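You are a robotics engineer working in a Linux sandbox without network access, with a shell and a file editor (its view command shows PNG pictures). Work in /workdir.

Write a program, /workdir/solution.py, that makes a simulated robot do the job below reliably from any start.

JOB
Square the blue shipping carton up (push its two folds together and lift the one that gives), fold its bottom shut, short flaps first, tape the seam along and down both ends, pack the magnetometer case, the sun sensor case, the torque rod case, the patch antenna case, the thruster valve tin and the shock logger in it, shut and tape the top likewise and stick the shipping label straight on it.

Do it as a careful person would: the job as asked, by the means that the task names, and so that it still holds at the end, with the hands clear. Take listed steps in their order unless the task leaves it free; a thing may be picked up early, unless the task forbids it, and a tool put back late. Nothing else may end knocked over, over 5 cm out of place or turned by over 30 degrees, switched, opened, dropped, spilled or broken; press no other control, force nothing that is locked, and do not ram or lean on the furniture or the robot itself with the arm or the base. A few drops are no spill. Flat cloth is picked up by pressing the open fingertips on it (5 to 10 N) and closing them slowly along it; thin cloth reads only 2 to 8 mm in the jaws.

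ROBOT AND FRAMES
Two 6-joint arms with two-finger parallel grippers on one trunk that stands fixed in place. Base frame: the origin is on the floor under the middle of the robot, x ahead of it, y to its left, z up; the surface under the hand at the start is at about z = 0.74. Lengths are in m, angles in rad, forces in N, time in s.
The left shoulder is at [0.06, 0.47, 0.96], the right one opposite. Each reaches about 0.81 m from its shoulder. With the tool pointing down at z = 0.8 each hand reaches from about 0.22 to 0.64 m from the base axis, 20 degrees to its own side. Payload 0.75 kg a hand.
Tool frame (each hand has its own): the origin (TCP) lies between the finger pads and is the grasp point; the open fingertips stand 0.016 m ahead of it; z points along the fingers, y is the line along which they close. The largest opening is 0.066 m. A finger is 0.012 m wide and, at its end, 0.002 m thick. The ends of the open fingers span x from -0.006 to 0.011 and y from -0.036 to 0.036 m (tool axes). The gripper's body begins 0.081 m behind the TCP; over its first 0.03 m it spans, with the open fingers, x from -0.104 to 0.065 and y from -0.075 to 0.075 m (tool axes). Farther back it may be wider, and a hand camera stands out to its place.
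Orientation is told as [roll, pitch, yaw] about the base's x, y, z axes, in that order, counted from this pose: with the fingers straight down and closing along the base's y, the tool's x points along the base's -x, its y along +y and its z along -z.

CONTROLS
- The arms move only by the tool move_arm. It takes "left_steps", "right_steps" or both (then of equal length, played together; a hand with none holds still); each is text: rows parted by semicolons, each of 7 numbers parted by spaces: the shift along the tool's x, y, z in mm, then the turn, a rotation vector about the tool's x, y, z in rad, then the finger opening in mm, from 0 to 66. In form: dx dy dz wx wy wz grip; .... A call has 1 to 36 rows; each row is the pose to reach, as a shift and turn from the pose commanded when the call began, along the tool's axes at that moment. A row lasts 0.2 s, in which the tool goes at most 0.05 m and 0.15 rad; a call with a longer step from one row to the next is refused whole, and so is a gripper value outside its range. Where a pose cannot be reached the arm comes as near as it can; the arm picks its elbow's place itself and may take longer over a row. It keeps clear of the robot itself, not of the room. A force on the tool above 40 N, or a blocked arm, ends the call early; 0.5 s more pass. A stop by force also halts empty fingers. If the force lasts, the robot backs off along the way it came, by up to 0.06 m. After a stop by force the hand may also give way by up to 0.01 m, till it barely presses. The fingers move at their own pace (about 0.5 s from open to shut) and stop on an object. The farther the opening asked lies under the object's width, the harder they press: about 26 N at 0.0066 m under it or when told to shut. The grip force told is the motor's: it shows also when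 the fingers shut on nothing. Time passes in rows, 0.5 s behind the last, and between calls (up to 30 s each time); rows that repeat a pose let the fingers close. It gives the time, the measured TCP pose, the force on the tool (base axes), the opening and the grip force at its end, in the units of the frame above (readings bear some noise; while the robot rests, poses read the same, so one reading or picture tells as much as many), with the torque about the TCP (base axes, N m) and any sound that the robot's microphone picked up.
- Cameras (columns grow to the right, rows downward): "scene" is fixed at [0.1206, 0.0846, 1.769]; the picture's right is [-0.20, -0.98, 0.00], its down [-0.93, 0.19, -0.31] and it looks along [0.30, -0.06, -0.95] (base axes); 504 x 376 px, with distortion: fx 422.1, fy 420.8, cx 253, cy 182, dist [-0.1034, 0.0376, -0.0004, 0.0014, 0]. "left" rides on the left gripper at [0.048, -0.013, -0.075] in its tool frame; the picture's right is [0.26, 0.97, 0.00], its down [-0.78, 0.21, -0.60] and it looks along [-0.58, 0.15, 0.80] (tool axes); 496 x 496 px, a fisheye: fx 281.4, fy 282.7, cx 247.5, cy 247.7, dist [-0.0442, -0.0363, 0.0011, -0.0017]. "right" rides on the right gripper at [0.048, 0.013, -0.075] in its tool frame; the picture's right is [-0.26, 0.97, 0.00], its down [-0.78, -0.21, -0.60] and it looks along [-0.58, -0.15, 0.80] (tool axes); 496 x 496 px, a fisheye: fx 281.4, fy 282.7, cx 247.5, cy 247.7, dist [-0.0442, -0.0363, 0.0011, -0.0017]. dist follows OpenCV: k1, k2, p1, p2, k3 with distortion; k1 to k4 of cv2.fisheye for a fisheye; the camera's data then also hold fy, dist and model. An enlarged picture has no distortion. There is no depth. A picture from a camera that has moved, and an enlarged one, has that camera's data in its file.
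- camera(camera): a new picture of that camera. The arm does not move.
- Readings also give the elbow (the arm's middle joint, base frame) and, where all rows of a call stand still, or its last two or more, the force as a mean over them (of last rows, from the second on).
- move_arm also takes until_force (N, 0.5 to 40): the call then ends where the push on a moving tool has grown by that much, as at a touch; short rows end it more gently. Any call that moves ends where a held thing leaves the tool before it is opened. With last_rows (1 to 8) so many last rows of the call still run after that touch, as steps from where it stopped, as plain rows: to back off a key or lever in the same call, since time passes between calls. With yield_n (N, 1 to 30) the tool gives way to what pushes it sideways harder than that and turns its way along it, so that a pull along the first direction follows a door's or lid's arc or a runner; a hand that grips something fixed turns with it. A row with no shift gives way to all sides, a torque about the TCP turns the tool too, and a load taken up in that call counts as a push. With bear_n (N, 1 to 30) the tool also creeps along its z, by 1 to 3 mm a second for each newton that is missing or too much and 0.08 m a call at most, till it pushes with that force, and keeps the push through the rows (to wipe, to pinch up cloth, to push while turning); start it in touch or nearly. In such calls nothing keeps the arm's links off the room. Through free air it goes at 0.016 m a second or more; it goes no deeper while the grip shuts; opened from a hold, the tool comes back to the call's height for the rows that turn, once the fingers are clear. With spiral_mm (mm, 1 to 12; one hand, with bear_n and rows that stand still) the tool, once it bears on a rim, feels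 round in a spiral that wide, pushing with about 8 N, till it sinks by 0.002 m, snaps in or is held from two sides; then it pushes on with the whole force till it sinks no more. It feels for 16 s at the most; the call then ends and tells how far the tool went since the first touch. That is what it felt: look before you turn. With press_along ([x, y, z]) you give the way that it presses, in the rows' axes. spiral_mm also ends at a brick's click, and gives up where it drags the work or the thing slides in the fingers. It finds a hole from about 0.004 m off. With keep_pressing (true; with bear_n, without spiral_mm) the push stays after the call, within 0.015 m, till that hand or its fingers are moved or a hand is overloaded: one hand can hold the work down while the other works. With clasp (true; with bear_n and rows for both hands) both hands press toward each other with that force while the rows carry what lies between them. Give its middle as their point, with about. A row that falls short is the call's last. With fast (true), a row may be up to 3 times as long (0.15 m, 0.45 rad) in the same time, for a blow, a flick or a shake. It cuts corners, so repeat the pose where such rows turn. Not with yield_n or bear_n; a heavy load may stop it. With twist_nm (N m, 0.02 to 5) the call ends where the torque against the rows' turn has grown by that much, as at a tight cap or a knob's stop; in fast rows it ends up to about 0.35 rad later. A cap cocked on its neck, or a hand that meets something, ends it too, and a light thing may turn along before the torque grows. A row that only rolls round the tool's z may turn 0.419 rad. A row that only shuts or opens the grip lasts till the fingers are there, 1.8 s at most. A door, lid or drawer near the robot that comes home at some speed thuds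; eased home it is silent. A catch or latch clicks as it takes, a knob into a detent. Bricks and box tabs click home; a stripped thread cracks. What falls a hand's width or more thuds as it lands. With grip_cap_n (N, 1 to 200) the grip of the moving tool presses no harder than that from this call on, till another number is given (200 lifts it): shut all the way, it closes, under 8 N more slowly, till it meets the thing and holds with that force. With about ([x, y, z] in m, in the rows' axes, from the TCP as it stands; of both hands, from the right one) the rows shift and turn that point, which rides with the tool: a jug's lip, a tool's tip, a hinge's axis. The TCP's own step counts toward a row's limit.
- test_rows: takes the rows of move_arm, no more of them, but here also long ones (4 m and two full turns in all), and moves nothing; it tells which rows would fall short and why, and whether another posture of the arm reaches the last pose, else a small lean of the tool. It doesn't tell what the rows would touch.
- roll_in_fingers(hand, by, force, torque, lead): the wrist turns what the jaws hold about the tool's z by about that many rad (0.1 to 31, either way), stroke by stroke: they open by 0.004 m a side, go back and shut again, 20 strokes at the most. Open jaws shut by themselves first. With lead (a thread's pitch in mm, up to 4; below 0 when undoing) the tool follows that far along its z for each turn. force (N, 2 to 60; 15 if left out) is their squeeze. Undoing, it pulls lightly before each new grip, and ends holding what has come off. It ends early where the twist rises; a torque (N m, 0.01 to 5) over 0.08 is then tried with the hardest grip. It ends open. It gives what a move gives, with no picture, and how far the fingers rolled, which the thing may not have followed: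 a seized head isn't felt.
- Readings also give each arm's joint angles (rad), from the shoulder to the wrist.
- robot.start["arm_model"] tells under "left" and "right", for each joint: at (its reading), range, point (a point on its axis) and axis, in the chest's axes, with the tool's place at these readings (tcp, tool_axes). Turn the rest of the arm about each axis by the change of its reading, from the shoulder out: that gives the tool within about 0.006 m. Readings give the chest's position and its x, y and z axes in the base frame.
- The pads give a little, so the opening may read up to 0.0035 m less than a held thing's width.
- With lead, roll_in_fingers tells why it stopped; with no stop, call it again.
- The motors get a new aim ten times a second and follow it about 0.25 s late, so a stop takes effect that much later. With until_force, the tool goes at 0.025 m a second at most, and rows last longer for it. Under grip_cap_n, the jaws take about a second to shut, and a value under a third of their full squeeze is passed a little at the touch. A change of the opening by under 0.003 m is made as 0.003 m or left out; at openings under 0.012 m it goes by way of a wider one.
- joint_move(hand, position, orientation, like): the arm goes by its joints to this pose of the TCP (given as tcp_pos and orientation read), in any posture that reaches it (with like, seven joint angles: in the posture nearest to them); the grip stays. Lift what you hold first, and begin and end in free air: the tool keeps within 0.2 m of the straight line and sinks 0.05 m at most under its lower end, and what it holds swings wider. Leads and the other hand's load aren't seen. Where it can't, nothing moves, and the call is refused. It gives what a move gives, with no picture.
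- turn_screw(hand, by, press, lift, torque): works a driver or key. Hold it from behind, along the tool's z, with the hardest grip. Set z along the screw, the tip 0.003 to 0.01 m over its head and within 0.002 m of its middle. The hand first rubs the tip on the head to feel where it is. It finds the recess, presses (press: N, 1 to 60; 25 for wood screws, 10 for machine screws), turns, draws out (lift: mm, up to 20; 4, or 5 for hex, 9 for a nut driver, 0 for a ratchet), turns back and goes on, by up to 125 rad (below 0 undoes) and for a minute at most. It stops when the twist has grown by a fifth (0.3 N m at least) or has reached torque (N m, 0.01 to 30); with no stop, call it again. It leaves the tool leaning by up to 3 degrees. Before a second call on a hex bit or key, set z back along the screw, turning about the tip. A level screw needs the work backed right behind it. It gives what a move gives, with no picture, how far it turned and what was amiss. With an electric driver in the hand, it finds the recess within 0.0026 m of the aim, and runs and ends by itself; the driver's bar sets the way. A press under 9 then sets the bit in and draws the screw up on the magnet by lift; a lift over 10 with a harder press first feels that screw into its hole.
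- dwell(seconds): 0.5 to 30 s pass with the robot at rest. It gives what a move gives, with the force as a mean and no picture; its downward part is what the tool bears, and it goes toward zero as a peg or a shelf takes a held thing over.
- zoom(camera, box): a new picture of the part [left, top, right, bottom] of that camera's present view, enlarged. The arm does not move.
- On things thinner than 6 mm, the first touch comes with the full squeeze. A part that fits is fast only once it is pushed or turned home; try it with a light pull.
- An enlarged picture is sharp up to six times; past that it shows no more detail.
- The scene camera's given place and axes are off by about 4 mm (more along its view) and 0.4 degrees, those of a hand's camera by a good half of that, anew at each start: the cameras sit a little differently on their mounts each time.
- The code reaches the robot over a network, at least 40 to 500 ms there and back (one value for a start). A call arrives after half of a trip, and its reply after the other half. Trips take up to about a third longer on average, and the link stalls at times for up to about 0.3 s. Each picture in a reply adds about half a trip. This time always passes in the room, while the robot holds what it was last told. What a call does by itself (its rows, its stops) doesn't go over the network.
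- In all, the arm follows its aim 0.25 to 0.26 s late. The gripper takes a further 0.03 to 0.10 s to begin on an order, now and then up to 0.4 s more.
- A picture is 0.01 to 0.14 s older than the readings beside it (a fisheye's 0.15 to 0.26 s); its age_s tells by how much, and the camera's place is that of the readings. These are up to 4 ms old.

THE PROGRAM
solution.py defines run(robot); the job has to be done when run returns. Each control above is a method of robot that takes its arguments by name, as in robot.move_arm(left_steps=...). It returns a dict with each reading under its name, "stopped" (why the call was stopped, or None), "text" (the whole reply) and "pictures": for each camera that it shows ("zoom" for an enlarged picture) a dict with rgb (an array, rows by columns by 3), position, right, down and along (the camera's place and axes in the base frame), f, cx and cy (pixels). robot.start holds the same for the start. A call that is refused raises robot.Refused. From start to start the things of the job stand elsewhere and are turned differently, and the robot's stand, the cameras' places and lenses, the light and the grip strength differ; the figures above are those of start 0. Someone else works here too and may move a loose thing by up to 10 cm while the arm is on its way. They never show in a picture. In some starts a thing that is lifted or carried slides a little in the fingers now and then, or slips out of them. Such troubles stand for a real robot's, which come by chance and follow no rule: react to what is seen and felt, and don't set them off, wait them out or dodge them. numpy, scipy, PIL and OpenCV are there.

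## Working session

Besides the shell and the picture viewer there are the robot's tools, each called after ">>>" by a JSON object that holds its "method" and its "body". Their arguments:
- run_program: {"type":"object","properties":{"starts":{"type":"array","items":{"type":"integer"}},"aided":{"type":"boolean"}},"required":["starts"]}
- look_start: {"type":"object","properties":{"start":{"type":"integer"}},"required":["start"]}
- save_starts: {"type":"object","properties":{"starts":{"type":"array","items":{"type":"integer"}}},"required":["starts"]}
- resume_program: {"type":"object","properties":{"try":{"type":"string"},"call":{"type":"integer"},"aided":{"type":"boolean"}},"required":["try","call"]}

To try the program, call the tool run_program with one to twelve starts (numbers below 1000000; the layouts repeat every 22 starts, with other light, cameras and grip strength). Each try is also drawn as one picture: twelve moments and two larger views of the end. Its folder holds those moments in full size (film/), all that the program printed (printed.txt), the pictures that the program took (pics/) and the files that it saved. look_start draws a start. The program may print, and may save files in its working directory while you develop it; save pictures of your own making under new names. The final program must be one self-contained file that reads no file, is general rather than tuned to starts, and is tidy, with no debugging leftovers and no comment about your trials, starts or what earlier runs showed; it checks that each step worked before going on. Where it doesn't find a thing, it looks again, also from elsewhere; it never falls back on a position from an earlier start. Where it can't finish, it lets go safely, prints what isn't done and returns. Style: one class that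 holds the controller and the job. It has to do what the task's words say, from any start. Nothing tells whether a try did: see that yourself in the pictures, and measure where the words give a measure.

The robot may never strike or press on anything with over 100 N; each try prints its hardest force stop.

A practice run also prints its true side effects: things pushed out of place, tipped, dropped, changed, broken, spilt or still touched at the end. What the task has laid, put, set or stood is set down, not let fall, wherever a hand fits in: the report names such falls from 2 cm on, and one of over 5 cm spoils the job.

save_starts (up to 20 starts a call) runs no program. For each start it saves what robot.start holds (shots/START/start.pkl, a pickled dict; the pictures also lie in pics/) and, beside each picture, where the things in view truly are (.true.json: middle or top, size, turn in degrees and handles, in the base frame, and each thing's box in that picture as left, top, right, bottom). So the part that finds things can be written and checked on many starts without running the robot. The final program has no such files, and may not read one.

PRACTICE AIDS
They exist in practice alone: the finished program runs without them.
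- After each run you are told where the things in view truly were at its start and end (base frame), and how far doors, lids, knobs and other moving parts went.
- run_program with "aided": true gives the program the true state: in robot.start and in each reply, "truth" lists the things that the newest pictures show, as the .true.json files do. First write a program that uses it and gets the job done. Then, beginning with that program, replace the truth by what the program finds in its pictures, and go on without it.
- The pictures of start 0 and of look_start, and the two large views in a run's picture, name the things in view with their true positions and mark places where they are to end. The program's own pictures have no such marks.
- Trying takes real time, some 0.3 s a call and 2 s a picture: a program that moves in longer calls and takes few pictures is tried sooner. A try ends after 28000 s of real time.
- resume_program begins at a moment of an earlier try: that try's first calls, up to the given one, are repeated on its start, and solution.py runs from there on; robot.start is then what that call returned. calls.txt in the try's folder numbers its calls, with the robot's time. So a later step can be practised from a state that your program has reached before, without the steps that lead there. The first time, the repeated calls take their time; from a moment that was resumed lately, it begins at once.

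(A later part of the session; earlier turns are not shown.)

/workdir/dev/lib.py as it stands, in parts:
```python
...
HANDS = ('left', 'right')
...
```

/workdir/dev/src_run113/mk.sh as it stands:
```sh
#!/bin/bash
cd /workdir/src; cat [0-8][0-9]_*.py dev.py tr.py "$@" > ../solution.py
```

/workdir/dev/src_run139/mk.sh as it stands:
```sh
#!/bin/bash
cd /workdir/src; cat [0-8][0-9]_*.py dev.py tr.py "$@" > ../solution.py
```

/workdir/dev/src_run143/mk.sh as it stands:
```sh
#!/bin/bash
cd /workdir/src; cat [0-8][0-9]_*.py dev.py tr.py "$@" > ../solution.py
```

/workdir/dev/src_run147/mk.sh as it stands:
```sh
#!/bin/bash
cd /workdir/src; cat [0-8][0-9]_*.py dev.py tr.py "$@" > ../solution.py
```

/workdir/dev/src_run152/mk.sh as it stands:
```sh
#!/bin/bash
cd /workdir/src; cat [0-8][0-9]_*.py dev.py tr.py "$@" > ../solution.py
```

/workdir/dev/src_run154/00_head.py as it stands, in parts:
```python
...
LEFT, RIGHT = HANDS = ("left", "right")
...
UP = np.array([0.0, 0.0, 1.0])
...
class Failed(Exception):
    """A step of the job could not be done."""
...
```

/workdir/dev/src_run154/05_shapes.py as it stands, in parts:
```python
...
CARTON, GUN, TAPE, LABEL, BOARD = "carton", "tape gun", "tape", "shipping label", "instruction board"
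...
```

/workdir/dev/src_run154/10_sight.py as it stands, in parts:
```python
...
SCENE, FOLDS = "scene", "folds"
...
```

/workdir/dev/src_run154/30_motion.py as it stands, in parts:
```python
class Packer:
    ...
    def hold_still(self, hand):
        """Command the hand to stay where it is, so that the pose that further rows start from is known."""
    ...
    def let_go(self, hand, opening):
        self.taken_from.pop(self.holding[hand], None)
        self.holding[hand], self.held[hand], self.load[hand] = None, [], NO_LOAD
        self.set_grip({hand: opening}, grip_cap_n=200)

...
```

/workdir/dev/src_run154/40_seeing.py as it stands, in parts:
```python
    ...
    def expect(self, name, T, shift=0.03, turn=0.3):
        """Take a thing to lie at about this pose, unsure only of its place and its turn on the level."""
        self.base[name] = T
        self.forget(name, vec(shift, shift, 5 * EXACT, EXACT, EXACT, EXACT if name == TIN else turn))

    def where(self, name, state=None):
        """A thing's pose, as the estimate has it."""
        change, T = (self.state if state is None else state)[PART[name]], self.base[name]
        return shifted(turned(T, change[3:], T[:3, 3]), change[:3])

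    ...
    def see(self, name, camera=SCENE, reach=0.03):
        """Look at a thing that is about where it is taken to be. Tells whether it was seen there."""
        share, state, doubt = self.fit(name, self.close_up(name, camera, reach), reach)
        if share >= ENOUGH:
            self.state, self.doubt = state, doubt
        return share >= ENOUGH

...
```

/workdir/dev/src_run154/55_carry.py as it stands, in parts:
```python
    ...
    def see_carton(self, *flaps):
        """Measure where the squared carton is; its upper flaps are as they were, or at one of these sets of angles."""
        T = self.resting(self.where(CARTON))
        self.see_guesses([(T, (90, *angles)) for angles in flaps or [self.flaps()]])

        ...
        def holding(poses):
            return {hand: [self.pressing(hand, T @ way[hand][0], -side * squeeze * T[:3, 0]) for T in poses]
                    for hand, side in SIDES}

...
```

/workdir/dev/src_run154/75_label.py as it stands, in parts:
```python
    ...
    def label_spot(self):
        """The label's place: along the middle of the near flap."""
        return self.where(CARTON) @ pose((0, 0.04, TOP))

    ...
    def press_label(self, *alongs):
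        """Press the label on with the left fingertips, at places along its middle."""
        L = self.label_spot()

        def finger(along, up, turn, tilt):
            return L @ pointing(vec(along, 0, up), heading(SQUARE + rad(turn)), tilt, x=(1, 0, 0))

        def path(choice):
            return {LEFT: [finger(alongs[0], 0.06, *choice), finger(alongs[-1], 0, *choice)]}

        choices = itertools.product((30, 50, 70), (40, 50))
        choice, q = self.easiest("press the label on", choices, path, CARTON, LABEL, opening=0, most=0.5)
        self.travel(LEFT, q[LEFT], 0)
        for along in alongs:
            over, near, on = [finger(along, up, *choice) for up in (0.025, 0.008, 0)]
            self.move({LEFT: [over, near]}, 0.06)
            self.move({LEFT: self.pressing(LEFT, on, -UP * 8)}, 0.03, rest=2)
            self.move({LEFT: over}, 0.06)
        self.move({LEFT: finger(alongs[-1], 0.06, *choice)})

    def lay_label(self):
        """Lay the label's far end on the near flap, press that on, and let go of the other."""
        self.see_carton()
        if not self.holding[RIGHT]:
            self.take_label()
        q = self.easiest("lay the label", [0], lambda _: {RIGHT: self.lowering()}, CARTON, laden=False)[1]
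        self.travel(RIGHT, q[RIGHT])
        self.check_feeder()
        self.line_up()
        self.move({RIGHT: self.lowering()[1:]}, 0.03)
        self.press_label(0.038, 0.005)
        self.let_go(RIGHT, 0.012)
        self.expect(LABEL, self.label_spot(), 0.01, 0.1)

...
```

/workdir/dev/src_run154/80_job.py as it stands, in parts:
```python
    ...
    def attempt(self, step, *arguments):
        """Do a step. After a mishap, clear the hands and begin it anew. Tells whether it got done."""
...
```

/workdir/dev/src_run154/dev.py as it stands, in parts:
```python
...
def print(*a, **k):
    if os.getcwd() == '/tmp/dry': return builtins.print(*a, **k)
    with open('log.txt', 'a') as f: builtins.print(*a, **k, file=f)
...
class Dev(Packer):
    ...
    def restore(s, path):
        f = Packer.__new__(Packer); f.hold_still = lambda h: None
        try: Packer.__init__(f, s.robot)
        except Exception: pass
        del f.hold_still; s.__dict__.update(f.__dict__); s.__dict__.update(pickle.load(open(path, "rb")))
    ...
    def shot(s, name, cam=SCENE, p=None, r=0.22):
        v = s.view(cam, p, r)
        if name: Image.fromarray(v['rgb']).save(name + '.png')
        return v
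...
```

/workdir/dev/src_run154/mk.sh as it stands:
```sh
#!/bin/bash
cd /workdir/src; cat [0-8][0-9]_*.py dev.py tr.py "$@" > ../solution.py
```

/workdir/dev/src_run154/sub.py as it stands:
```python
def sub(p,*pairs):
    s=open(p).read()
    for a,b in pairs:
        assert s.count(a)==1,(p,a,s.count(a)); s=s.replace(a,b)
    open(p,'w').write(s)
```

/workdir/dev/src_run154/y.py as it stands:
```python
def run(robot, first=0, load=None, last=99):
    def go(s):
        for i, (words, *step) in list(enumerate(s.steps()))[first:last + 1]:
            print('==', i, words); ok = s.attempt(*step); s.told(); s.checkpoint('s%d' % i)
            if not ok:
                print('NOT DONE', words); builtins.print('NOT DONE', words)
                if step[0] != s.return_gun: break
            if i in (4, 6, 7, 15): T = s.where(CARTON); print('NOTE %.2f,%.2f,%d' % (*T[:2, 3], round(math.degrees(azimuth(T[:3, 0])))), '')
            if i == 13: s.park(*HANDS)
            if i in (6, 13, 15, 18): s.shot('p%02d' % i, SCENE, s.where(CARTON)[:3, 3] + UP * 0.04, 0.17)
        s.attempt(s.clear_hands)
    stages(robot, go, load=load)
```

```bash
cd /workdir; cat src/40_seeing.py
```

```text
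    # ------------------------------------------------------------ seeing

    def forget(self, key, spread=None, value=0):
        """Begin anew with one part of the estimate."""
        part = PART[key]
        self.state[part] = value
        self.doubt[part], self.doubt[:, part] = 0, 0
        self.doubt[part, part] = np.diag(np.square(SPREADS[key] if spread is None else spread))

    def expect(self, name, T, shift=0.03, turn=0.3):
        """Take a thing to lie at about this pose, unsure only of its place and its turn on the level."""
        self.base[name] = T
        self.forget(name, vec(shift, shift, 5 * EXACT, EXACT, EXACT, EXACT if name == TIN else turn))

    def where(self, name, state=None):
        """A thing's pose, as the estimate has it."""
        change, T = (self.state if state is None else state)[PART[name]], self.base[name]
        return shifted(turned(T, change[3:], T[:3, 3]), change[:3])

    def boxes(self, name, state=None, seen=False):
        """A thing's boxes, or those of them whose outline is looked for."""
        T = self.where(name, state)
        if name != CARTON:
            return placed(T, (OUTLINES if seen else SHAPES)[name])
        shear, *upper = (self.state if state is None else state)[PART[FOLDS]]
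        boxes = placed(T, carton_boxes(shear, upper, self.lower_flaps))
        boxes[:, 0, 2] += TABLE - corners(boxes)[..., 2].min() + T[2, 3] - self.base[name][2, 3]
        return boxes

    def touches_table(self, hand):
        """Correct the estimate by the hand's lower fingertip lying on the table, unless it is too far off for that."""
        T, points, axes = chain(hand, self.read_joints(hand) + self.offsets(hand))
        tip = min(apply(T, np.outer((-1, 1), (0, self.gap(hand) / 2 + 0.002, 0))), key=lambda p: p[2])
        if abs(TABLE - tip[2]) < 0.007:
            slope = np.zeros(len(self.state))
            slope[PART["zero", hand]] = slope[PART["play", hand]] = np.cross(axes, tip - points)[:, 2]
            gain = self.doubt @ slope / (slope @ self.doubt @ slope + 0.0003 ** 2)
            self.state += gain * (TABLE - tip[2])
            self.doubt -= np.outer(gain, slope @ self.doubt)

    def true_camera(self, view, state):
        """The pose that the camera of a view truly had, and how the estimate shifts and turns that."""
        camera, T, frame = view["camera"], view["told"], view["told"][:3, :3]
        effect = np.zeros((6, len(state)))
        if camera != SCENE:
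            q = view["joints"] + state[PART["zero", camera]] + state[PART["play", camera]]
            hand, points, axes = chain(camera, q)
            T = hand @ inverse(forward(camera, view["joints"])) @ T
            frame = T[:3, :3]
            by_joints = np.c_[np.cross(axes, T[:3, 3] - points), axes].T
            effect[:, PART["zero", camera]] = effect[:, PART["play", camera]] = by_joints
        effect[:, PART["mount", camera]] = np.kron(np.eye(2), frame)
        mount = state[PART["mount", camera]]
        return T @ pose(mount[:3], rot(mount[3:])), effect

    def view(self, camera, points=None, margin=0.03):
        """An enlarged picture that takes in these points, or all there is to see."""
        lens = self.lenses[camera]
        size = np.array(lens["rgb"].shape[1::-1])
        low, high = np.zeros(2), size - 1.0
        if camera != SCENE:
            self.call("dwell", seconds=0.5)
        if points is not None:
            T = camera_pose(lens) if camera == SCENE else self.at(camera) @ self.mounts[camera]
            p = apply(inverse(T), np.reshape(points, (-1, 3)))
            pixels = lens_pixels(lens, (p[:, None] + CORNERS * (margin, margin, 0)).reshape(-1, 3))
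            middle, half = (pixels.min(0) + pixels.max(0)) / 2, np.maximum(np.ptp(pixels, axis=0) / 2, size / 14)
            low, high = np.clip(middle - half, 0, size - 41), np.clip(middle + half, 40, size - 1)
        picture = self.call("zoom", camera=camera, box=[int(v) for v in (*low, *high)])["pictures"]["zoom"]
        view = dict(camera=camera, rgb=picture["rgb"], told=camera_pose(picture), f=picture["f"],
                    centre=vec(picture["cx"], picture["cy"]), joints=camera in HANDS and self.read_joints(camera))
        view["pose"] = self.true_camera(view, self.state)[0]
        body = {hand: arm_balls(hand, self.read_joints(hand) + self.offsets(hand), self.gap(hand), *self.held[hand])
                for hand in HANDS}
        if camera != SCENE:
            body[camera] = body[camera][:2 * len(FINGER)]
        balls = np.vstack(list(body.values()))
        cubes = np.concatenate([balls[:, None, :3], view["pose"][:3, :3].T * balls[:, 3, None, None]], axis=1)
        view["hidden"] = silhouette(view, cubes)
        return view

    def fit(self, name, view, reach, shown=0.35):
        """Lay a thing's outline, of which at least some share has to be shown, on a view.

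        Gives the share of it that fits, the estimate and that one's doubt.
        """
        free = np.r_[PART[name], PART[FOLDS]] if name == CARTON else np.r_[PART[name]]
        view, state, like = dict(view), self.state.copy(), likeness(name, view)
        if name in ITEMS or (name, view["camera"]) == (GUN, SCENE):
            before_it = self.boxes(CARTON)[slice(None) if view["camera"] == SCENE else UPPER_FLAPS]
            view["hidden"] = view["hidden"] | silhouette(view, grown(before_it, 0.003))
        if name == GUN and self.where(GUN)[2, 2] < -0.5:
            view["hidden"], shown = view["hidden"] | silhouette(view, placed(self.where(GUN), GUN_PLATE)), shown * 0.7
        known = np.linalg.inv(self.doubt)
        for reach in np.geomspace(max(reach, 0.004), 0.003, 3 + int(reach ** 0.5 * 25)):
            view["pose"], effect = self.true_camera(view, state)
            boxes = self.boxes(name, state, True)
            edge, share, normals = rim(view, boxes)
            if len(edge) < 12:
                return 0, self.state, self.doubt
            points = rim_points(boxes, edge, share)
            local = apply(inverse(view["pose"]), points)
            pixel = local[:, 2] / view["f"]
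            miss, in_sight = find_edges(view, like, project(view, points), normals, np.maximum(reach / pixel, 3))
            found, miss = np.isfinite(miss), np.nan_to_num(miss) * pixel
            across = np.c_[normals, -(normals * local[:, :2]).sum(1) / local[:, 2]] @ view["pose"][:3, :3].T
            slope = -np.c_[across, np.cross(points - view["pose"][:3, 3], across)] @ effect
            for i in free[np.diag(self.doubt)[free] > 2 * EXACT ** 2]:
                nudged = self.boxes(name, state + 1e-5 * (np.arange(len(state)) == i), True)
                slope[:, i] = ((rim_points(nudged, edge, share) - points) * across).sum(1) / 1e-5
            noise, step = np.hypot(0.0015, pixel) + (reach - 0.003) / 2, np.zeros(len(state))
            for _ in range(4):
                weight = found / noise ** 2 / (1 + ((miss - slope @ step) / np.maximum(reach / 3, pixel)) ** 2)
                sureness = known + slope.T * weight @ slope
                step = np.linalg.solve(sureness, slope.T @ (weight * miss) + known @ (self.state - state))
            state += step
        fits = found & (np.abs(miss - slope @ step) < 0.0015 + pixel)
        return fits.sum() / max(in_sight.sum(), shown * len(edge)), state, np.linalg.inv(sureness)

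    def close_up(self, name, camera, reach):
        return self.view(camera, corners(self.boxes(name)), reach + 0.01)

    def see(self, name, camera=SCENE, reach=0.03):
        """Look at a thing that is about where it is taken to be. Tells whether it was seen there."""
        share, state, doubt = self.fit(name, self.close_up(name, camera, reach), reach)
        if share >= ENOUGH:
            self.state, self.doubt = state, doubt
        return share >= ENOUGH

    def looks_like(self, name, points, camera=SCENE, margin=0.03):
        """How much each of some points looks like a thing, from 0 to 1, in a new picture."""
        view = self.view(camera, points, margin)
        return sample(likeness(name, view), project(view, points))

    def gaze(self, hand, point, distance, lean, roll):
        """Joint angles at which the hand's camera has a point ahead of the fingers; lean is outward and sideways."""
        out = unit((point - SHOULDER[hand]) * (1, 1, 0))
        along = unit(out * math.tan(lean[0]) + np.cross(UP, out) * math.tan(lean[1]) - UP)
        T = facing(point - along * distance, along, x=-rot(UP * roll) @ out)
        return solve(hand, T @ pose((-0.03, 0, 0)))

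    def look_from_above(self, hand, point, distance, lean=(0.2, 0), roll=0.0):
        """Bring the hand's camera over a point, leaning outward as far as the reach needs. Tells whether it could."""
        gap = self.room(hand)
        for further, more in itertools.product((0, 0.06, 0.12), (0, 0.2, 0.4, 0.6, -0.3)):
            q = self.gaze(hand, point, distance + further, (lean[0] + more, lean[1]), roll)
            if q is not None and gap(q) > 0.04:
                self.travel(hand, q)
                return True
        return False

    def scan(self, camera, area, side=0.55):
        """Views of an area of the table, given by two corners, tile by tile."""
        counts = np.ceil(np.ptp(area, axis=0) / side).astype(int)
        size = np.ptp(area, axis=0) / counts
        tiles = [area[0] + size * index + np.outer((0, 1), size) for index in np.ndindex(*counts)]
        return [(self.view(camera, corners(box((*tile.mean(0), TABLE + 0.04), (*size, 0.08))), 0.05), tile)
                for tile in tiles]

    def could_lie(self, name, point):
        """Tells whether a point is on the table and, for a thing to be packed, not in another or behind the board."""
        taken = clearance(vec(*point, 0.003)[None], self.surroundings(name, "clutter")) < 0
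        return point[0] > self.edge and not (name in ITEMS and (taken or self.screens(BOARD, point)))

    def seek(self, name, scan):
        """Try the places in a scan that look most like a thing. Tells whether it is at one of them."""
        fits = [(ENOUGH, self.state.copy(), self.doubt.copy(), self.base[name])]
        turns = np.radians({CARTON: np.arange(-48, 49, 3), GUN: np.arange(0, 360, 4), LABEL: np.arange(-60, 61, 5),
                            BOARD: np.arange(-30, 31, 2), TIN: [0]}.get(name, np.arange(0, 180, 10)))
        self.loosen(name)
        camera, places = scan[0][0]["camera"], []
        for T in ways_to_lie(name) if name in self.fallen else [self.where(name)]:
            self.expect(name, T)
            for view, tile in scan:
                found = likely_places(view, likeness(name, view), self.boxes(name, seen=True), T[:3, 3], tile, turns)
                places += [(score, pose((x, y, T[2, 3]), rot(UP * turn) @ T[:3, :3])) for score, x, y, turn in found
                           if self.could_lie(name, vec(x, y, T[2, 3]))]
        reach = 0.015 if camera in HANDS else 0.012 if name in (CARTON, GUN) else 0.008
        for _, T in sorted(places, key=lambda place: -place[0])[:4]:
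            self.expect(name, T, 0.015, 0.15)
            view = self.close_up(name, camera, reach)
            fits.append((*self.fit(name, view, reach, 0.35 if name == CARTON else 0.8), T))
            if fits[-1][0] > (0.8 if name in self.fallen else ENOUGH):
                break
        share, self.state, self.doubt, self.base[name] = max(fits, key=lambda fit: fit[0])
        if share > ENOUGH:
            self.fallen.discard(name)
        return share > ENOUGH

    def find(self, name, area, scan=None):
        """Search an area for a thing: with the scene camera, with the arms out of its way, and from the hands."""
        if self.seek(name, scan or self.scan(SCENE, area)):
            return
        free = [hand for hand in HANDS if not self.held[hand] and np.linalg.norm(self.lag(hand)) < 0.015]
        self.park(*free, *[hand for hand in HANDS if self.holding[hand] in ITEMS])
        if self.seek(name, self.scan(SCENE, area, 0.35)):
            return
        points = level_grid(np.maximum(area[0], (self.edge, -1)) + 0.04, area[1], 0.11, TABLE).reshape(-1, 3)
        for point in sorted(points, key=lambda point: math.dist(point[:2], np.mean(area, 0))):
            for hand in sorted(free, key=lambda hand: math.dist(SHOULDER[hand], point))[:1]:
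                self.park(*[other for other in free if other != hand])
                nearer = point + unit((SHOULDER[hand] - point) * (1, 1, 0)) * 0.06
                if self.look_from_above(hand, nearer, 0.25) and self.seek(name, self.scan(hand, around(point, 0.07))):
                    return self.park(hand)
        self.park(*free)
        if not self.seek(name, self.scan(SCENE, WORKTOP)):
            raise Failed(f"the {name} is nowhere to be seen")

    def screens(self, name, point):
        """Tells whether a thing is in the way of the scene camera's view of a point."""
        sight = beads((point, camera_pose(self.lenses[SCENE])[:3, 3], 0.015))
        return name in self.base and clearance(sight, self.boxes(name)) < 0

    def check_place(self, name, surely=False):
        """Make sure of where a thing is, which someone may have moved. Tells whether it is where it was.

        Unless it has to be sure, a thing behind the carton is left to be looked at by the hand that takes it.
        """
        T = self.where(name)
        self.loosen(name, 0.005, 0.05)
        excused = name in (*ITEMS, GUN) and not surely and self.screens(CARTON, T[:3, 3])
        if name in self.fallen or not (self.see(name, SCENE, 0.012) or excused):
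            self.find(name, around(T[:3, 3], 0.25 if name == GUN and GUN in self.fallen else 0.15))
        return not self.has_moved(name, T)

    def expect_carton(self, T, folds, spread=STANDING):
        """Guess at the carton's pose and its folds' angles. Flaps that have never been folded stand quite straight."""
        straight = np.r_[False, np.abs(folds[1:]) < 15]
        self.expect(CARTON, T, 0.02, 0.1)
        self.forget(FOLDS, np.where(straight, 0.02, spread), np.where(straight, 0, np.radians(folds)))

    def see_guesses(self, guesses, spread=STANDING):
        """Find the carton by the best of some guesses at its pose and at the angles of its shear and upper flaps."""
        fits = []
        for search in (0, 0.15, 0.3):
            view = self.view(SCENE, [T[:3, 3] for T, _ in guesses], max(0.24, search + 0.09))
            for T, folds in guesses:
                self.expect_carton(T, folds, spread)
                if search:
                    self.seek(CARTON, [(view, around(T[:3, 3], search))])
                fits.append((*self.fit(CARTON, view, 0.01 if search else 0.025), self.base[CARTON]))
                if fits[-1][0] > 0.78:
                    break
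            share, self.state, self.doubt, self.base[CARTON] = max(fits, key=lambda fit: fit[0])
            if share > 0.7:
                return
        self.check_place(CARTON)

    def look_round(self):
        """Make sure of where the loose things lie."""
        names = [name for name in (*ITEMS, GUN) if name in self.base]
        view = self.view(SCENE, [self.where(name)[:3, 3] for name in names], 0.1)
        for name in names:
            self.loosen(name, 0.003, 0.03)
            if self.fit(name, view, 0.008)[0] < ENOUGH:
                self.check_place(name)

    def loosen(self, name, shift=0.03, turn=0.3):
        """Allow that a thing has shifted and turned on the level."""
        T = self.where(name)
        self.expect(name, pose((*T[:2, 3], self.base[name][2, 3]), T[:3, :3]), shift, turn)

    def find_carton(self):
        """Find the flat carton and the board behind it. All else is not known yet, and counts as a low layer."""
        self.fixtures["clutter"] = box((0.7, 0, TABLE), (1, 2.4, 0.11))
        self.park(*sorted(HANDS, key=lambda hand: abs(self.at(hand)[1, 3]), reverse=True))
        whole = self.view(SCENE, corners(box((0.5, 0, TABLE), (0.75, 1, 0))))
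        self.forget(FOLDS, [0.003] + [EXACT] * 4, (rad(2), 0, 0, 0, 0))
        self.expect(CARTON, facing((0.4, 0, TABLE), (-1, 0, 0), x=(0, 1, 0)))
        middle = np.array(((0.25, -0.35), (0.65, 0.2)))
        self.find(CARTON, middle, [(whole, middle)])
        behind = np.array(((0.55, -0.35), (0.9, 0.35)))
        self.expect(BOARD, pose((*behind.mean(0), TABLE + HEIGHTS[BOARD])))
        if not (self.seek(BOARD, [(whole, behind)]) or self.seek(BOARD, self.scan(SCENE, behind))):
            del self.base[BOARD]

    def calibrate(self):
        """Learn where the joints' zero points truly are from each hand's views of the flat carton."""
        self.find_carton()
        for hand, side in SIDES:
            seen = 0
            for along, distance, lean, roll in ((0.05, 0.26, (0.3, 0), 0.9), (0.12, 0.17, (0.1, 0.5), -0.3),
                                                (0, 0.18, (0.7, 0), 0), (0.08, 0.2, (0.2, -0.5), 1.3)):
                point = apply(self.where(CARTON), (along * side, 0, 0))
                if self.look_from_above(hand, point, distance, (lean[0], lean[1] * side), roll * side):
                    seen += (self.see(CARTON, hand, 0.035)
                             or not self.check_place(CARTON) and self.see(CARTON, hand, 0.035))
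            self.park(hand)
            if not seen:
                raise Failed(f"the {hand} hand's camera doesn't show the carton")

    def find_edge(self):
        """Find the table's near edge with the scene camera or, if an arm hides it from that, from a hand."""
        for camera, y in ((SCENE, 0), (LEFT, 0.35), (RIGHT, -0.38)):
            if camera == SCENE or self.look_from_above(camera, vec(0.3, y, TABLE), 0.25, (0, 0)):
                view = self.view(camera, EDGE_STRIP[::20, ::20])
                edge = table_edge(dict(view, hidden=view["hidden"] | silhouette(view, self.boxes(CARTON))))
                self.park(*HANDS)
                if edge:
                    return edge
        raise Failed("the table's edge is nowhere to be seen")

    def survey(self):
        """Find all else that the job needs."""
        self.edge = self.find_edge()
        for names, area in ((ITEMS, ((0.22, -0.25), (0.74, 0.6))), ((GUN, LABEL), ((0.32, -0.68), (0.82, -0.2)))):
            scan = self.scan(SCENE, area)
            for name in names:
                self.expect(name, pose((*np.mean(area, 0), TABLE + HEIGHTS[name])))
                self.find(name, area, scan)
        self.fixtures["feeder"] = placed(self.where(LABEL), FEEDER)
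        del self.fixtures["clutter"]

    def approach(self, name, plan):
        """Bring hands near a thing, as plan() gives their joint angles and openings, and see that it is still there."""
        for _ in range(4):
            goals = plan()
            for hand, (q, opening) in goals.items():
                self.travel(hand, q, opening)
            before = self.where(name)
            self.loosen(name, 0.004, 0.03)
            seen = [self.see(name, hand, 0.01) for hand in goals]
            if (any(seen) or self.see(name, SCENE, 0.01)) and not self.has_moved(name, before):
                return
            self.park(*goals)
            self.check_place(name, surely=True)
        raise Failed(f"the {name} isn't where it was seen")

    def has_moved(self, name, before, by=0.014):
        return name in self.fallen or np.dot(apart(before, self.where(name)), (1, 0.05)) > by
```

View /workdir/runs/154_start194/film.png

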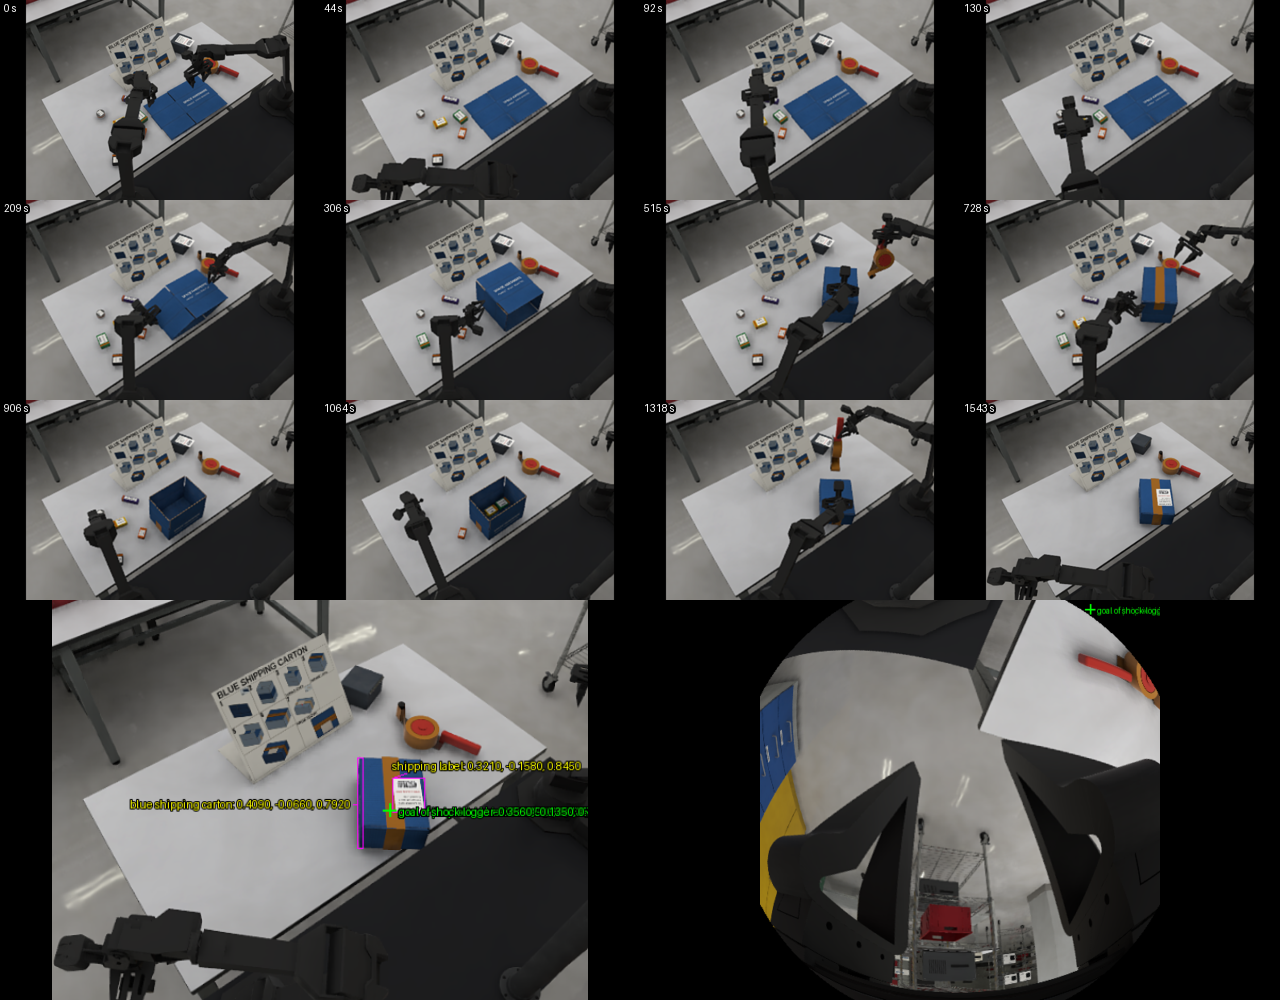

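```bash
cd /workdir/src; cat > /tmp/ed.py <<'EOF'
from sub import sub
sub('75_label.py',
('''        """Press the label on with the left fingertips, at places along its middle."""
        L = self.label_spot()
''','''        """Press the label on with the left fingertips, at places along its middle."""
        L = self.label_spot() if self.holding[RIGHT] else self.where(LABEL)
'''),
('''    def lay_label(self):
        """Lay the label's far end on the near flap, press that on, and let go of the other."""
        self.see_carton()
        if not self.holding[RIGHT]:
''','''    def press_fallen_label(self):
        """Press on a label that has slipped out of the fingers, if it has come to lie on the carton."""
        self.expect(LABEL, self.label_spot(), 0.02, 0.2)
        if not (self.see(LABEL, SCENE, 0.015) or self.see(LABEL, SCENE, 0.04)):
            raise Failed("the label has fallen beside its place")
        self.press_label(0.038, 0.005)

    def lay_label(self):
        """Lay the label's far end on the near flap, press that on, and let go of the other."""
        self.see_carton()
        if LABEL in self.fallen:
            return self.press_fallen_label()
        if not self.holding[RIGHT]:
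'''))
EOF
PYTHONPATH=. python3 /tmp/ed.py; grep checkpoint ../runs/154_start194/log.txt | tail -3; cat yr.py; echo "MORE = 2" > /tmp/m.py; ./mk.sh y.py yr.py /tmp/m.py
```

```text
checkpoint s14 call 602
checkpoint s15 call 613
checkpoint s16 call 637

_run = run
def run(robot):
    for f in sorted(glob.glob('/workdir/runs/*/s[0-9]*.pkl'))[::-1]:
        d = pickle.load(open(f, 'rb'))
        if 'last' in d and np.allclose(d['last'][1:], np.r_[robot.start['left_tcp_pos'], robot.start['right_tcp_pos']], atol=0.002) and -1 < robot.start['time'] - d['last'][0] < 12:
            k = int(re.search(r's(\d+).pkl', f).group(1)); return _run(robot, k + 1, 's%d' % k, k + MORE)
    builtins.print('no checkpoint')
```

>>> {"method": "resume_program", "body": {"try": "154_start194", "call": 613}}

```text
start 194: the program ran to its end; ended at 1579 s after 33 calls; force stops 0; side effects: none; picture: runs/155_start194/film.png
truly, at the start (base frame, m): blue shipping carton middle [0.393, -0.013, 0.742], turned -91.0 degrees; magnetometer case middle [0.471, 0.161, 0.754], turned -173.0 degrees; blue shipping carton inside top [0.349, -0.012, 0.828], turned -91.0 degrees; sun sensor case middle [0.506, 0.271, 0.753], turned 82.0 degrees; torque rod case middle [0.605, 0.142, 0.754], turned 38.0 degrees; patch antenna case middle [0.33, 0.392, 0.751], turned -32.0 degrees; thruster valve tin middle [0.616, 0.33, 0.756], turned -165.0 degrees; shock logger middle [0.383, 0.208, 0.75], turned -49.0 degrees; shipping label middle [0.769, -0.404, 0.815], turned -67.0 degrees; blue shipping carton back bottom flap middle [0.295, -0.18, 0.752], turned to 0.0 degrees (shut 90.0, open 0.0); blue shipping carton back wall middle [0.389, -0.183, 0.752], turned to 178.0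 degrees (shut 90.0, open 0.0); blue shipping carton front bottom flap middle [0.299, -0.011, 0.742], turned to 0.0 degrees (shut 90.0, open 0.0); blue shipping carton left bottom flap middle [0.304, 0.024, 0.749], turned to 0.0 degrees (shut 90.0, open 0.0); blue shipping carton left wall middle [0.394, 0.022, 0.749], turned to 2.0 degrees (shut 90.0, open 0.0); blue shipping carton back top flap middle [0.483, -0.185, 0.752], turned to 0.0 degrees (shut 90.0, open 0.0); blue shipping carton front top flap middle [0.487, -0.015, 0.742], turned to 0.0 degrees (shut 90.0, open 0.0)
truly, at the end (base frame, m): blue shipping carton middle [0.41, -0.066, 0.792], turned -38.0 degrees; magnetometer case middle [0.44, -0.151, 0.761], turned -40.0 degrees; blue shipping carton inside top [0.357, -0.135, 0.748], turned -38.0 degrees; sun sensor case middle [0.377, -0.099, 0.758], turned -38.0 degrees; torque rod case middle [0.387, -0.195, 0.761], turned -30.0 degrees; patch antenna case middle [0.31, -0.05, 0.758], turned -32.0 degrees; thruster valve tin middle [0.323, -0.155, 0.759], turned 70.0 degrees; shock logger middle [0.273, -0.111, 0.757], turned 144.0 degrees; shipping label middle [0.331, -0.165, 0.845], turned 53.0 degrees
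truly, parts that move: blue shipping carton back bottom flap turns from 90 (shut) to 0 (open) degrees: 0 at the start, 0 to 90.3 on the way, 90 at the end; blue shipping carton back wall turns from 90 (shut) to 0 (open) degrees: 178 at the start, 45 to 178 on the way, 89 at the end; blue shipping carton front bottom flap turns from 90 (shut) to 0 (open) degrees: 0 at the start, 0 to 90.3 on the way, 90 at the end; blue shipping carton left bottom flap turns from 90 (shut) to 0 (open) degrees: 0 at the start, 0 to 149.2 on the way, 89.7 at the end; blue shipping carton left wall turns from 90 (shut) to 0 (open) degrees: 2 at the start, 2 to 135 on the way, 91 at the end; blue shipping carton back top flap turns from 90 (shut) to 0 (open) degrees: 0 at the start, -1.3 to 90.3 on the way, 90 at the end; blue shipping carton front top flap turns from 90 (shut) to 0 (open) degrees: 0 at the start, 0 to 90.3 on the way, 90.2 at the end; blue shipping carton left top flap turns from 90 (shut) to 0 (open) degrees: 0 at the start, 0 to 143.6 on the way, 89.9 at the end
```

```bash
cd /workdir; cut -c1-200 runs/155_start194/log.txt; git -C /workdir status 2>/dev/null | head -3; grep -n "press_fallen_label" src/75_label.py
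```

```text
from /workdir/runs/154_start194/s15.pkl
== go
== 16 lay the label on
  [614] fit carton scene 0.87 [ 0.349 -0.133  0.792] 142.1 [89. 88. 90. 89. 90.] 
  easiest take the label [35, 0] {'r': (0.98, [-0.1, 0.5, 1.7, 1.6, 0.4, -0.3])}
  [617] fit shipping right 0.41 [ 0.762 -0.403  0.815] 22.7  [-0.2  0.2 -0.3  0.8  2.2  1.4]
  [618] fit shipping scene 0.81 [ 0.762 -0.403  0.815] 22.9  
[619] t=1502 mv | l [0.149 0.608 1.042] e[-2 -3 -1] F[0 0 1] g40.0 | r [ 0.701 -0.429  0.817] e[1 0 2] F[-7 -1  3] g24.1
[620] t=1505 mv | l [0.149 0.608 1.043] e[-2 -3  0] F[0 1 1] g40.0 | r [ 0.721 -0.422  0.814] e[ 1 -1  2] F[-6  1  3] g24.1
[622] t=1513 mv | l [0.149 0.608 1.043] e[-2 -3  0] F[0 0 0] g40.0 | r [ 0.682 -0.437  0.882] e[ 0  0 -3] F[ 7  0 -4] g0.0/30
[623] t=1518 mv | l [0.149 0.608 1.043] e[-2 -3  0] F[1 0 1] g40.0 | r [ 0.618 -0.464  0.953] e[ 1  0 -2] F[ 6 -1 -3] g0.0/30
  easiest lay the label 0 {'r': (0.98, [0.4, 0.6, 1.5, 0.9, 1.7, -0.7])}
  LIKE 625 shipping label scene 0.00
  [626] fit shipping scene 0.56 [ 0.315 -0.158  0.909] 142.4  
LINE 0.2 [0.011 0.001 0.065]
[627] t=1528 mv | l [0.149 0.608 1.043] e[-2 -3  0] F[-1  0  0] g40.0 | r [ 0.358 -0.19   0.858] e[1 1 1] F[-6 -2  2] g0.0/29
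  easiest press the label on [30, 40] {'l': (0.91, [-1.1, 0.7, 1.1, -0.5, 0.8, -0.2])}
[629] t=1538 mv | l [ 0.293 -0.141  0.853] e[-1  0  0] F[ 1 -2  2] g0.0/24 | r [ 0.359 -0.19   0.857] e[2 1 1] F[-4 -1  3] g0.0/30
[630] t=1540 mv | l [ 0.294 -0.142  0.849] e[ 3 -8 28] F[ 1  1 17] g0.0/23 | r [ 0.359 -0.19   0.857] e[2 1 0] F[-4 -2  2] g0.0/30
[631] t=1542 mv | l [ 0.294 -0.143  0.87 ] e[ 0 -1  0] F[ 0  1 -3] g0.0/24 | r [ 0.359 -0.19   0.857] e[2 1 0] F[-5 -1  5] g0.0/30
[632] t=1544 mv | l [ 0.321 -0.162  0.852] e[1 0 0] F[ 2 -2  2] g0.0/23 | r [ 0.359 -0.19   0.857] e[2 1 0] F[-5 -2  4] g0.0/30
[633] t=1546 mv | l [ 0.321 -0.161  0.849] e[ 5 -7 30] F[-3  8 16] g0.0/23 | r [ 0.359 -0.19   0.857] e[2 1 0] F[-4 -1  3] g0.0/29
[634] t=1548 mv | l [ 0.322 -0.161  0.87 ] e[2 1 1] F[ 0  1 -4] g0.0/24 | r [ 0.359 -0.19   0.857] e[2 1 0] F[-3 -1  4] g0.0/30
[635] t=1549 mv | l [ 0.324 -0.161  0.905] e[4 1 1] F[ 0  1 -4] g0.0/23 | r [ 0.359 -0.19   0.857] e[2 1 0] F[-4 -1  3] g0.0/30
 truth None 
checkpoint s16 call 636
== 17 press its end on
[637] t=1554 mv | l [ 0.324 -0.162  0.908] e[4 0 4] F[ 1 -3 -2] g0.0/23 | r [ 0.387 -0.214  0.884] e[ 0  0 -1] F[ 7  3 -2] g12.2
  easiest press the label on [50, 50] {'l': (0.92, [-1.1, 0.9, 0.9, -0.4, 0.5, -0.4])}
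[639] t=1557 mv | l [ 0.354 -0.188  0.853] e[0 0 1] F[ 1 -2  2] g0.0/23 | r [ 0.387 -0.214  0.884] e[0 0 0] F[ 6  2 -1] g12.2
[640] t=1560 mv | l [ 0.355 -0.19   0.851] e[  5 -10  35] F[ 3 -4 16] g0.0/23 | r [ 0.386 -0.214  0.885] e[0 0 0] F[ 4  1 -2] g12.2
[641] t=1562 mv | l [ 0.354 -0.188  0.87 ] e[0 0 0] F[ 0  1 -2] g0.0/24 | r [ 0.386 -0.214  0.885] e[-1  0  0] F[ 4  1 -1] g12.2
[642] t=1563 mv | l [ 0.355 -0.188  0.906] e[1 0 1] F[ 0  2 -4] g0.0/24 | r [ 0.386 -0.214  0.885] e[-1  0  1] F[ 5  2 -2] g12.2
 truth None 
checkpoint s17 call 645
 truth None 
[646] t=1578 end | l [0.15  0.611 1.042] e[ 0  0 -1] F[3 1 2] g15.2 | r [ 0.15  -0.611  1.042] e[-1  0 -1] F[ 2 -2  2] g12.2
108:    def press_fallen_label(self):
119:            return self.press_fallen_label()
```

```bash
cd /workdir/src; cat > /tmp/e1.py <<'EOF'
def run(robot):
    s = Dev(robot, True); s.restore('/workdir/runs/154_start194/s15.pkl')
    for h in HANDS: s.hold_still(h)
    s.fallen.add(LABEL); s.expect(LABEL, s.label_spot()); s.let_go(RIGHT, 0.04)
    s.attempt(s.clear_hands)
    for step in (s.lay_label, s.smooth_label, s.check_label): print(step.__name__, s.attempt(step))
    s.shot('p18', SCENE, s.where(CARTON)[:3, 3] + UP * 0.04, 0.17)
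EOF
./mk.sh /tmp/e1.py; for r in 177 180; do grep -n "STOP\|Mishap\|^==\|checkpoint" ../runs/153_start$r/log.txt | cut -c1-150 | tail -14; done
```

```text
26:checkpoint s1 call 45
27:== 2 make room
59:checkpoint s2 call 65
60:== 3 square the carton up
118:checkpoint s3 call 135
119:== 4 stand it bottom up
141:checkpoint s4 call 156
143:== 5 shut and tape its bottom
188:[214] t=485 STOP stopped in row 31 (right hand): the held thing left the tool; the commanded pose is now the measured | l [ 0.312 -0.091  0.933] e
189:Mishap: the tape gun slipped out of the right hand.
224:Mishap: there is no room to take the tape gun up.
256:Mishap: there is no room to take the tape gun up.
288:Mishap: there is no room to take the tape gun up.
290:checkpoint s5 call 331
26:checkpoint s1 call 45
27:== 2 make room
50:checkpoint s2 call 55
51:== 3 square the carton up
89:checkpoint s3 call 98
90:== 4 stand it bottom up
110:checkpoint s4 call 117
112:== 5 shut and tape its bottom
186:Mishap: INJECTED after the seam.
240:[273] t=722 STOP stopped in row 29 (right hand): the held thing left the tool; the commanded pose is now the measured | l [ 0.357 -0.058  0.93 ] e
241:Mishap: the tape gun slipped out of the right hand.
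279:Mishap: the tape gun is nowhere to be seen.
316:Mishap: the tape gun is nowhere to be seen.
318:checkpoint s5 call 464
```

>>> {"method": "resume_program", "body": {"try": "154_start194", "call": 628}}

```text
start 194: the program ran to its end; ended at 1583 s after 26 calls; force stops 0; side effects: none; picture: runs/156_start194/film.png
truly, at the start (base frame, m): blue shipping carton middle [0.393, -0.013, 0.742], turned -91.0 degrees; magnetometer case middle [0.471, 0.161, 0.754], turned -173.0 degrees; blue shipping carton inside top [0.349, -0.012, 0.828], turned -91.0 degrees; sun sensor case middle [0.506, 0.271, 0.753], turned 82.0 degrees; torque rod case middle [0.605, 0.142, 0.754], turned 38.0 degrees; patch antenna case middle [0.33, 0.392, 0.751], turned -32.0 degrees; thruster valve tin middle [0.616, 0.33, 0.756], turned -165.0 degrees; shock logger middle [0.383, 0.208, 0.75], turned -49.0 degrees; shipping label middle [0.769, -0.404, 0.815], turned -67.0 degrees; blue shipping carton back bottom flap middle [0.295, -0.18, 0.752], turned to 0.0 degrees (shut 90.0, open 0.0); blue shipping carton back wall middle [0.389, -0.183, 0.752], turned to 178.0 degrees (shut 90.0, open 0.0); blue shipping carton front bottom flap middle [0.299, -0.011, 0.742], turned to 0.0 degrees (shut 90.0, open 0.0); blue shipping carton left bottom flap middle [0.304, 0.024, 0.749], turned to 0.0 degrees (shut 90.0, open 0.0); blue shipping carton left wall middle [0.394, 0.022, 0.749], turned to 2.0 degrees (shut 90.0, open 0.0); blue shipping carton back top flap middle [0.483, -0.185, 0.752], turned to 0.0 degrees (shut 90.0, open 0.0); blue shipping carton front top flap middle [0.487, -0.015, 0.742], turned to 0.0 degrees (shut 90.0, open 0.0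)
truly, at the end (base frame, m): blue shipping carton middle [0.409, -0.066, 0.792], turned -38.0 degrees; shipping label middle [0.321, -0.158, 0.845], turned 53.0 degrees
truly, parts that move: blue shipping carton back bottom flap turns from 90 (shut) to 0 (open) degrees: 0 at the start, 0 to 0 on the way, 0 at the end; blue shipping carton back wall turns from 90 (shut) to 0 (open) degrees: 178 at the start, 89 to 178 on the way, 89 at the end; blue shipping carton front bottom flap turns from 90 (shut) to 0 (open) degrees: 0 at the start, 0 to 0 on the way, 0 at the end; blue shipping carton left bottom flap turns from 90 (shut) to 0 (open) degrees: 0 at the start, 0 to 0 on the way, 0 at the end; blue shipping carton left wall turns from 90 (shut) to 0 (open) degrees: 2 at the start, 2 to 91 on the way, 91 at the end; blue shipping carton back top flap turns from 90 (shut) to 0 (open) degrees: 0 at the start, 0 to 90 on the way, 90 at the end; blue shipping carton front top flap turns from 90 (shut) to 0 (open) degrees: 0 at the start, 0 to 90.2 on the way, 90.2 at the end; blue shipping carton left top flap turns from 90 (shut) to 0 (open) degrees: 90 at the start, 89.9 to 90 on the way, 89.9 at the end
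```

```bash
cd /workdir; cut -c1-170 runs/156_start194/log.txt; sed -n '180,226p' runs/153_start177/log.txt | cut -c1-200 | grep -v "LIKE" | head -40
```

```text
[618] t=1537 mv | l [0.178 0.615 1.05 ] e[0 0 0] F[ 0  0 -1] g15.2 | r [ 0.368 -0.195  0.93 ] e[1 0 0] F[ 0  1 -3] g40.0
  [620] fit carton scene 0.86 [ 0.349 -0.133  0.792] 142.1 [89. 89. 90. 90. 90.] 
  [621] fit shipping scene 1.00 [ 0.315 -0.159  0.845] 143.2  
  easiest press the label on [30, 40] {'l': (0.99, [-1.1, 0.7, 1.2, -0.5, 0.8, -0.3])}
[623] t=1552 mv | l [ 0.281 -0.137  0.854] e[-3 -1  1] F[ 1 -2  1] g0.0/24 | r [ 0.15  -0.61   1.042] e[ 0  1 -1] F[ 0 -3  1] g40.0
[624] t=1554 mv | l [ 0.282 -0.137  0.849] e[ 1 -9 27] F[-2  6 18] g0.0/23 | r [ 0.15  -0.61   1.042] e[-1  1 -1] F[ 1 -1  2] g40.0
[625] t=1556 mv | l [ 0.283 -0.137  0.87 ] e[-2 -1  0] F[ 0  1 -3] g0.0/24 | r [ 0.15  -0.61   1.042] e[-1  1 -1] F[ 2 -3  1] g40.0
[626] t=1559 mv | l [ 0.311 -0.155  0.853] e[0 0 0] F[ 1 -2  2] g0.0/24 | r [ 0.15  -0.61   1.042] e[-1  1 -1] F[ 1 -2  0] g40.0
[627] t=1561 mv | l [ 0.311 -0.156  0.849] e[ 4 -8 29] F[-1  4 18] g0.0/24 | r [ 0.15  -0.61   1.042] e[-1  1 -1] F[ 1 -2  0] g40.0
[628] t=1563 mv | l [ 0.313 -0.155  0.87 ] e[2 0 0] F[-1  2 -3] g0.0/23 | r [ 0.15  -0.61   1.042] e[-1  1 -1] F[ 0 -1  2] g40.0
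[629] t=1564 mv | l [ 0.315 -0.155  0.905] e[3 0 1] F[ 0  1 -3] g0.0/23 | r [ 0.15  -0.61   1.042] e[-1  1 -1] F[ 0 -2  1] g40.0
lay_label True
  easiest press the label on [30, 50] {'l': (0.63, [-1.0, 0.9, 0.8, -0.7, 0.8, -0.2])}
[631] t=1567 mv | l [ 0.346 -0.181  0.853] e[0 0 1] F[ 1 -3  2] g0.0/24 | r [ 0.15  -0.61   1.042] e[-1  1 -1] F[0 0 0] g40.0
[632] t=1569 mv | l [ 0.346 -0.182  0.849] e[ 5 -7 32] F[ 0  2 16] g0.0/24 | r [ 0.15  -0.61   1.042] e[-1  1 -1] F[ 1 -1  0] g40.0
[633] t=1571 mv | l [ 0.347 -0.181  0.871] e[2 0 2] F[ 3 -5 -2] g0.0/24 | r [ 0.15  -0.61   1.042] e[-1  1 -1] F[ 0 -1  2] g40.0
[634] t=1572 mv | l [ 0.348 -0.18   0.905] e[2 1 1] F[-1  2 -3] g0.0/24 | r [ 0.15  -0.61   1.042] e[-1  1 -1] F[ 1 -1  0] g40.0
smooth_label True
  [637] fit carton scene 0.85 [ 0.349 -0.133  0.792] 142.0 [89. 90. 90. 90. 90.] 
  [638] fit shipping scene 1.00 [ 0.315 -0.158  0.845] 143.1  
check_label True
  [201] fit tape scene 0.70 [ 0.442 -0.493  0.769] 20.1  
  easiest reach the tape gun T {'r': (0.91, [-0.2, 0.2, 2.0, -0.0, 0.9, 2.6])}
  [204] fit tape right 0.73 [ 0.439 -0.493  0.769] 19.8  [-0.2  0.1 -0.2 -0.2  0.9 -2.4]
[205] t=461 mv | l [ 0.313 -0.09   0.933] e[12 -8 44] F[ 6 -3 24] g65.7 | r [ 0.4   -0.524  0.758] e[-2  0 -1] F[ 1 -1  2] g40.0
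[208] t=469 mv | l [ 0.313 -0.09   0.933] e[12 -8 44] F[ 5 -3 25] g65.7 | r [ 0.449 -0.508  0.89 ] e[-1  0 -2] F[-5  0 -4] g22.0/10
[210] t=474 mv | l [ 0.313 -0.09   0.933] e[12 -8 44] F[ 7 -3 23] g65.7 | r [ 0.486 -0.494  0.915] e[1 1 2] F[-6  0 -2] g21.8/32
[211] t=476 mv | l [ 0.313 -0.09   0.933] e[12 -8 44] F[ 6 -3 24] g65.7 | r [ 0.477 -0.498  0.945] e[2 0 1] F[ 0  0 -7] g21.8/32
  [213] fit tape right 0.78 [ 0.497 -0.473  0.91 ] 17.6  [-0.3  0.1 -0.2 -0.2  1.  -2.4]
[214] t=485 STOP stopped in row 31 (right hand): the held thing left the tool; the commanded pose is now the measured | l [ 0.312 -0.091  0.933] e[11 -9 44] F[-1  3  5] g65.7 | r [ 0.332 -0.5    1.015
Mishap: the tape gun slipped out of the right hand.
[218] t=490 mv | l [ 0.306 -0.087  1.005] e[ 0 -1 -1] F[ 0  0 -3] g66.1 | r [ 0.333 -0.5    1.016] e[1 0 1] F[ 0  0 -1] g40.0
  easiest reach the tape gun T {'r': (0.9, [-0.2, 0.2, 2.1, -0.0, 0.9, 2.6])}
  [221] fit carton scene 0.98 [ 0.352 -0.115  0.876] 146.0 [92. 90. 90. 90. 90.] 
  [222] fit magnetometer scene 0.63 [0.59  0.072 0.754] 90.8  
  [222] fit sun scene 0.85 [0.317 0.207 0.753] 173.3  
  [222] fit torque scene 0.62 [0.45  0.345 0.754] 1.5  
  [222] fit patch scene 0.56 [0.419 0.252 0.751] 56.6  
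  [222] fit thruster scene 0.53 [0.503 0.222 0.756] 0.0  
  [223] fit thruster scene 1.00 [0.504 0.222 0.756] 0.0  
  [222] fit shock scene 0.84 [0.323 0.348 0.75 ] 150.5  
  [222] fit tape scene 0.00 [ 0.309 -0.483  0.769] 107.0  
  [225] fit tape scene 0.45 [ 0.221 -0.469  0.768] -88.3  
  [226] fit tape scene 0.65 [ 0.215 -0.541  0.768] 78.9  
  easiest hold the carton T {'l': (0.97, [-0.9, 0.2, 2.1, -1.8, 0.4, -1.1])}
  easiest hold the carton T {'r': (0.98, [0.1, 0.3, 1.9, 1.0, 1.3, 0.9])}
  [230] fit carton left 0.62 [ 0.352 -0.117  0.876] 146.0 [92. 90. 90. 90. 90.] [ 0.3 -0.4  0.5 -1.9 -1.7  0.2]
  [232] fit carton right 0.59 [ 0.351 -0.116  0.876] 145.9 [92. 90. 90. 89. 90.] [-0.3  0.1 -0.2 -0.2  0.8 -2.2]
[233] t=520 mv | l [0.302 0.007 0.901] e[ 1 -1  0] F[-3  5  1] g59.9 | r [ 0.399 -0.241  0.9  ] e[-1  0  0] F[1 0 1] g59.9
[234] t=522 mv | l [0.303 0.001 0.898] e[ 0 -1  2] F[-2  5  1] g59.9 | r [ 0.399 -0.236  0.895] e[ 0 -1 -1] F[ 2 -1  2] g59.9
[236] t=525 mv | l [ 0.315 -0.008  0.897] e[0 0 1] F[-4  5  2] g60.1 | r [ 0.387 -0.252  0.896] e[1 0 0] F[ 4 -1 -2] g60.1
[237] t=526 mv | l [ 0.315 -0.008  0.897] e[1 0 1] F[-4  5  2] g60.1 | r [ 0.386 -0.252  0.896] e[1 0 0] F[ 5 -1 -2] g60.1
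[239] t=530 mv | l [0.312 0.021 0.915] e[ 0  1 -2] F[ 3 -4 -3] g59.9 | r [ 0.389 -0.281  0.916] e[0 0 0] F[ 0  1 -4] g59.9
  [242] fit carton scene 0.96 [ 0.353 -0.128  0.876] 141.0 [88. 89. 90. 89. 90.] 
  easiest fold the long flaps 25 {'l': (0.99, [-0.7, 0.5, 1.3, -0.8, 0.9, 0.1])}
  easiest fold the long flaps 0 {'r': (0.98, [1.0, -0.5, 2.4, -0.1, 0.6, 1.7])}
  [247] fit carton left 0.50 [ 0.352 -0.129  0.876] 140.9 [88. 89. 90. 85. 90.] [ 0.3 -0.3  0.6 -1.8 -1.7  0.2]
  [249] fit carton right 0.48 [ 0.348 -0.137  0.876] 142.0 [88. 88. 90. 89. 90.] [-0.2  0.4  0.2 -0.2  1.1 -2.5]
  [250] fit carton scene 0.96 [ 0.353 -0.129  0.876] 141.1 [88. 89. 90. 89. 90.] 
[251] t=558 mv | l [ 0.348 -0.083  0.931] e[-3 -6 18] F[-2  1 14] g0.0/26 | r [ 0.307 -0.139  0.929] e[3 4 8] F[ 0  1 14] g0.0/26
[252] t=562 mv | l [ 0.351 -0.083  0.932] e[ 1 -6 18] F[ 2 -4 13] g0.0/26 | r [ 0.382 -0.199  0.93 ] e[0 4 6] F[4 5 5] g0.0/26
```

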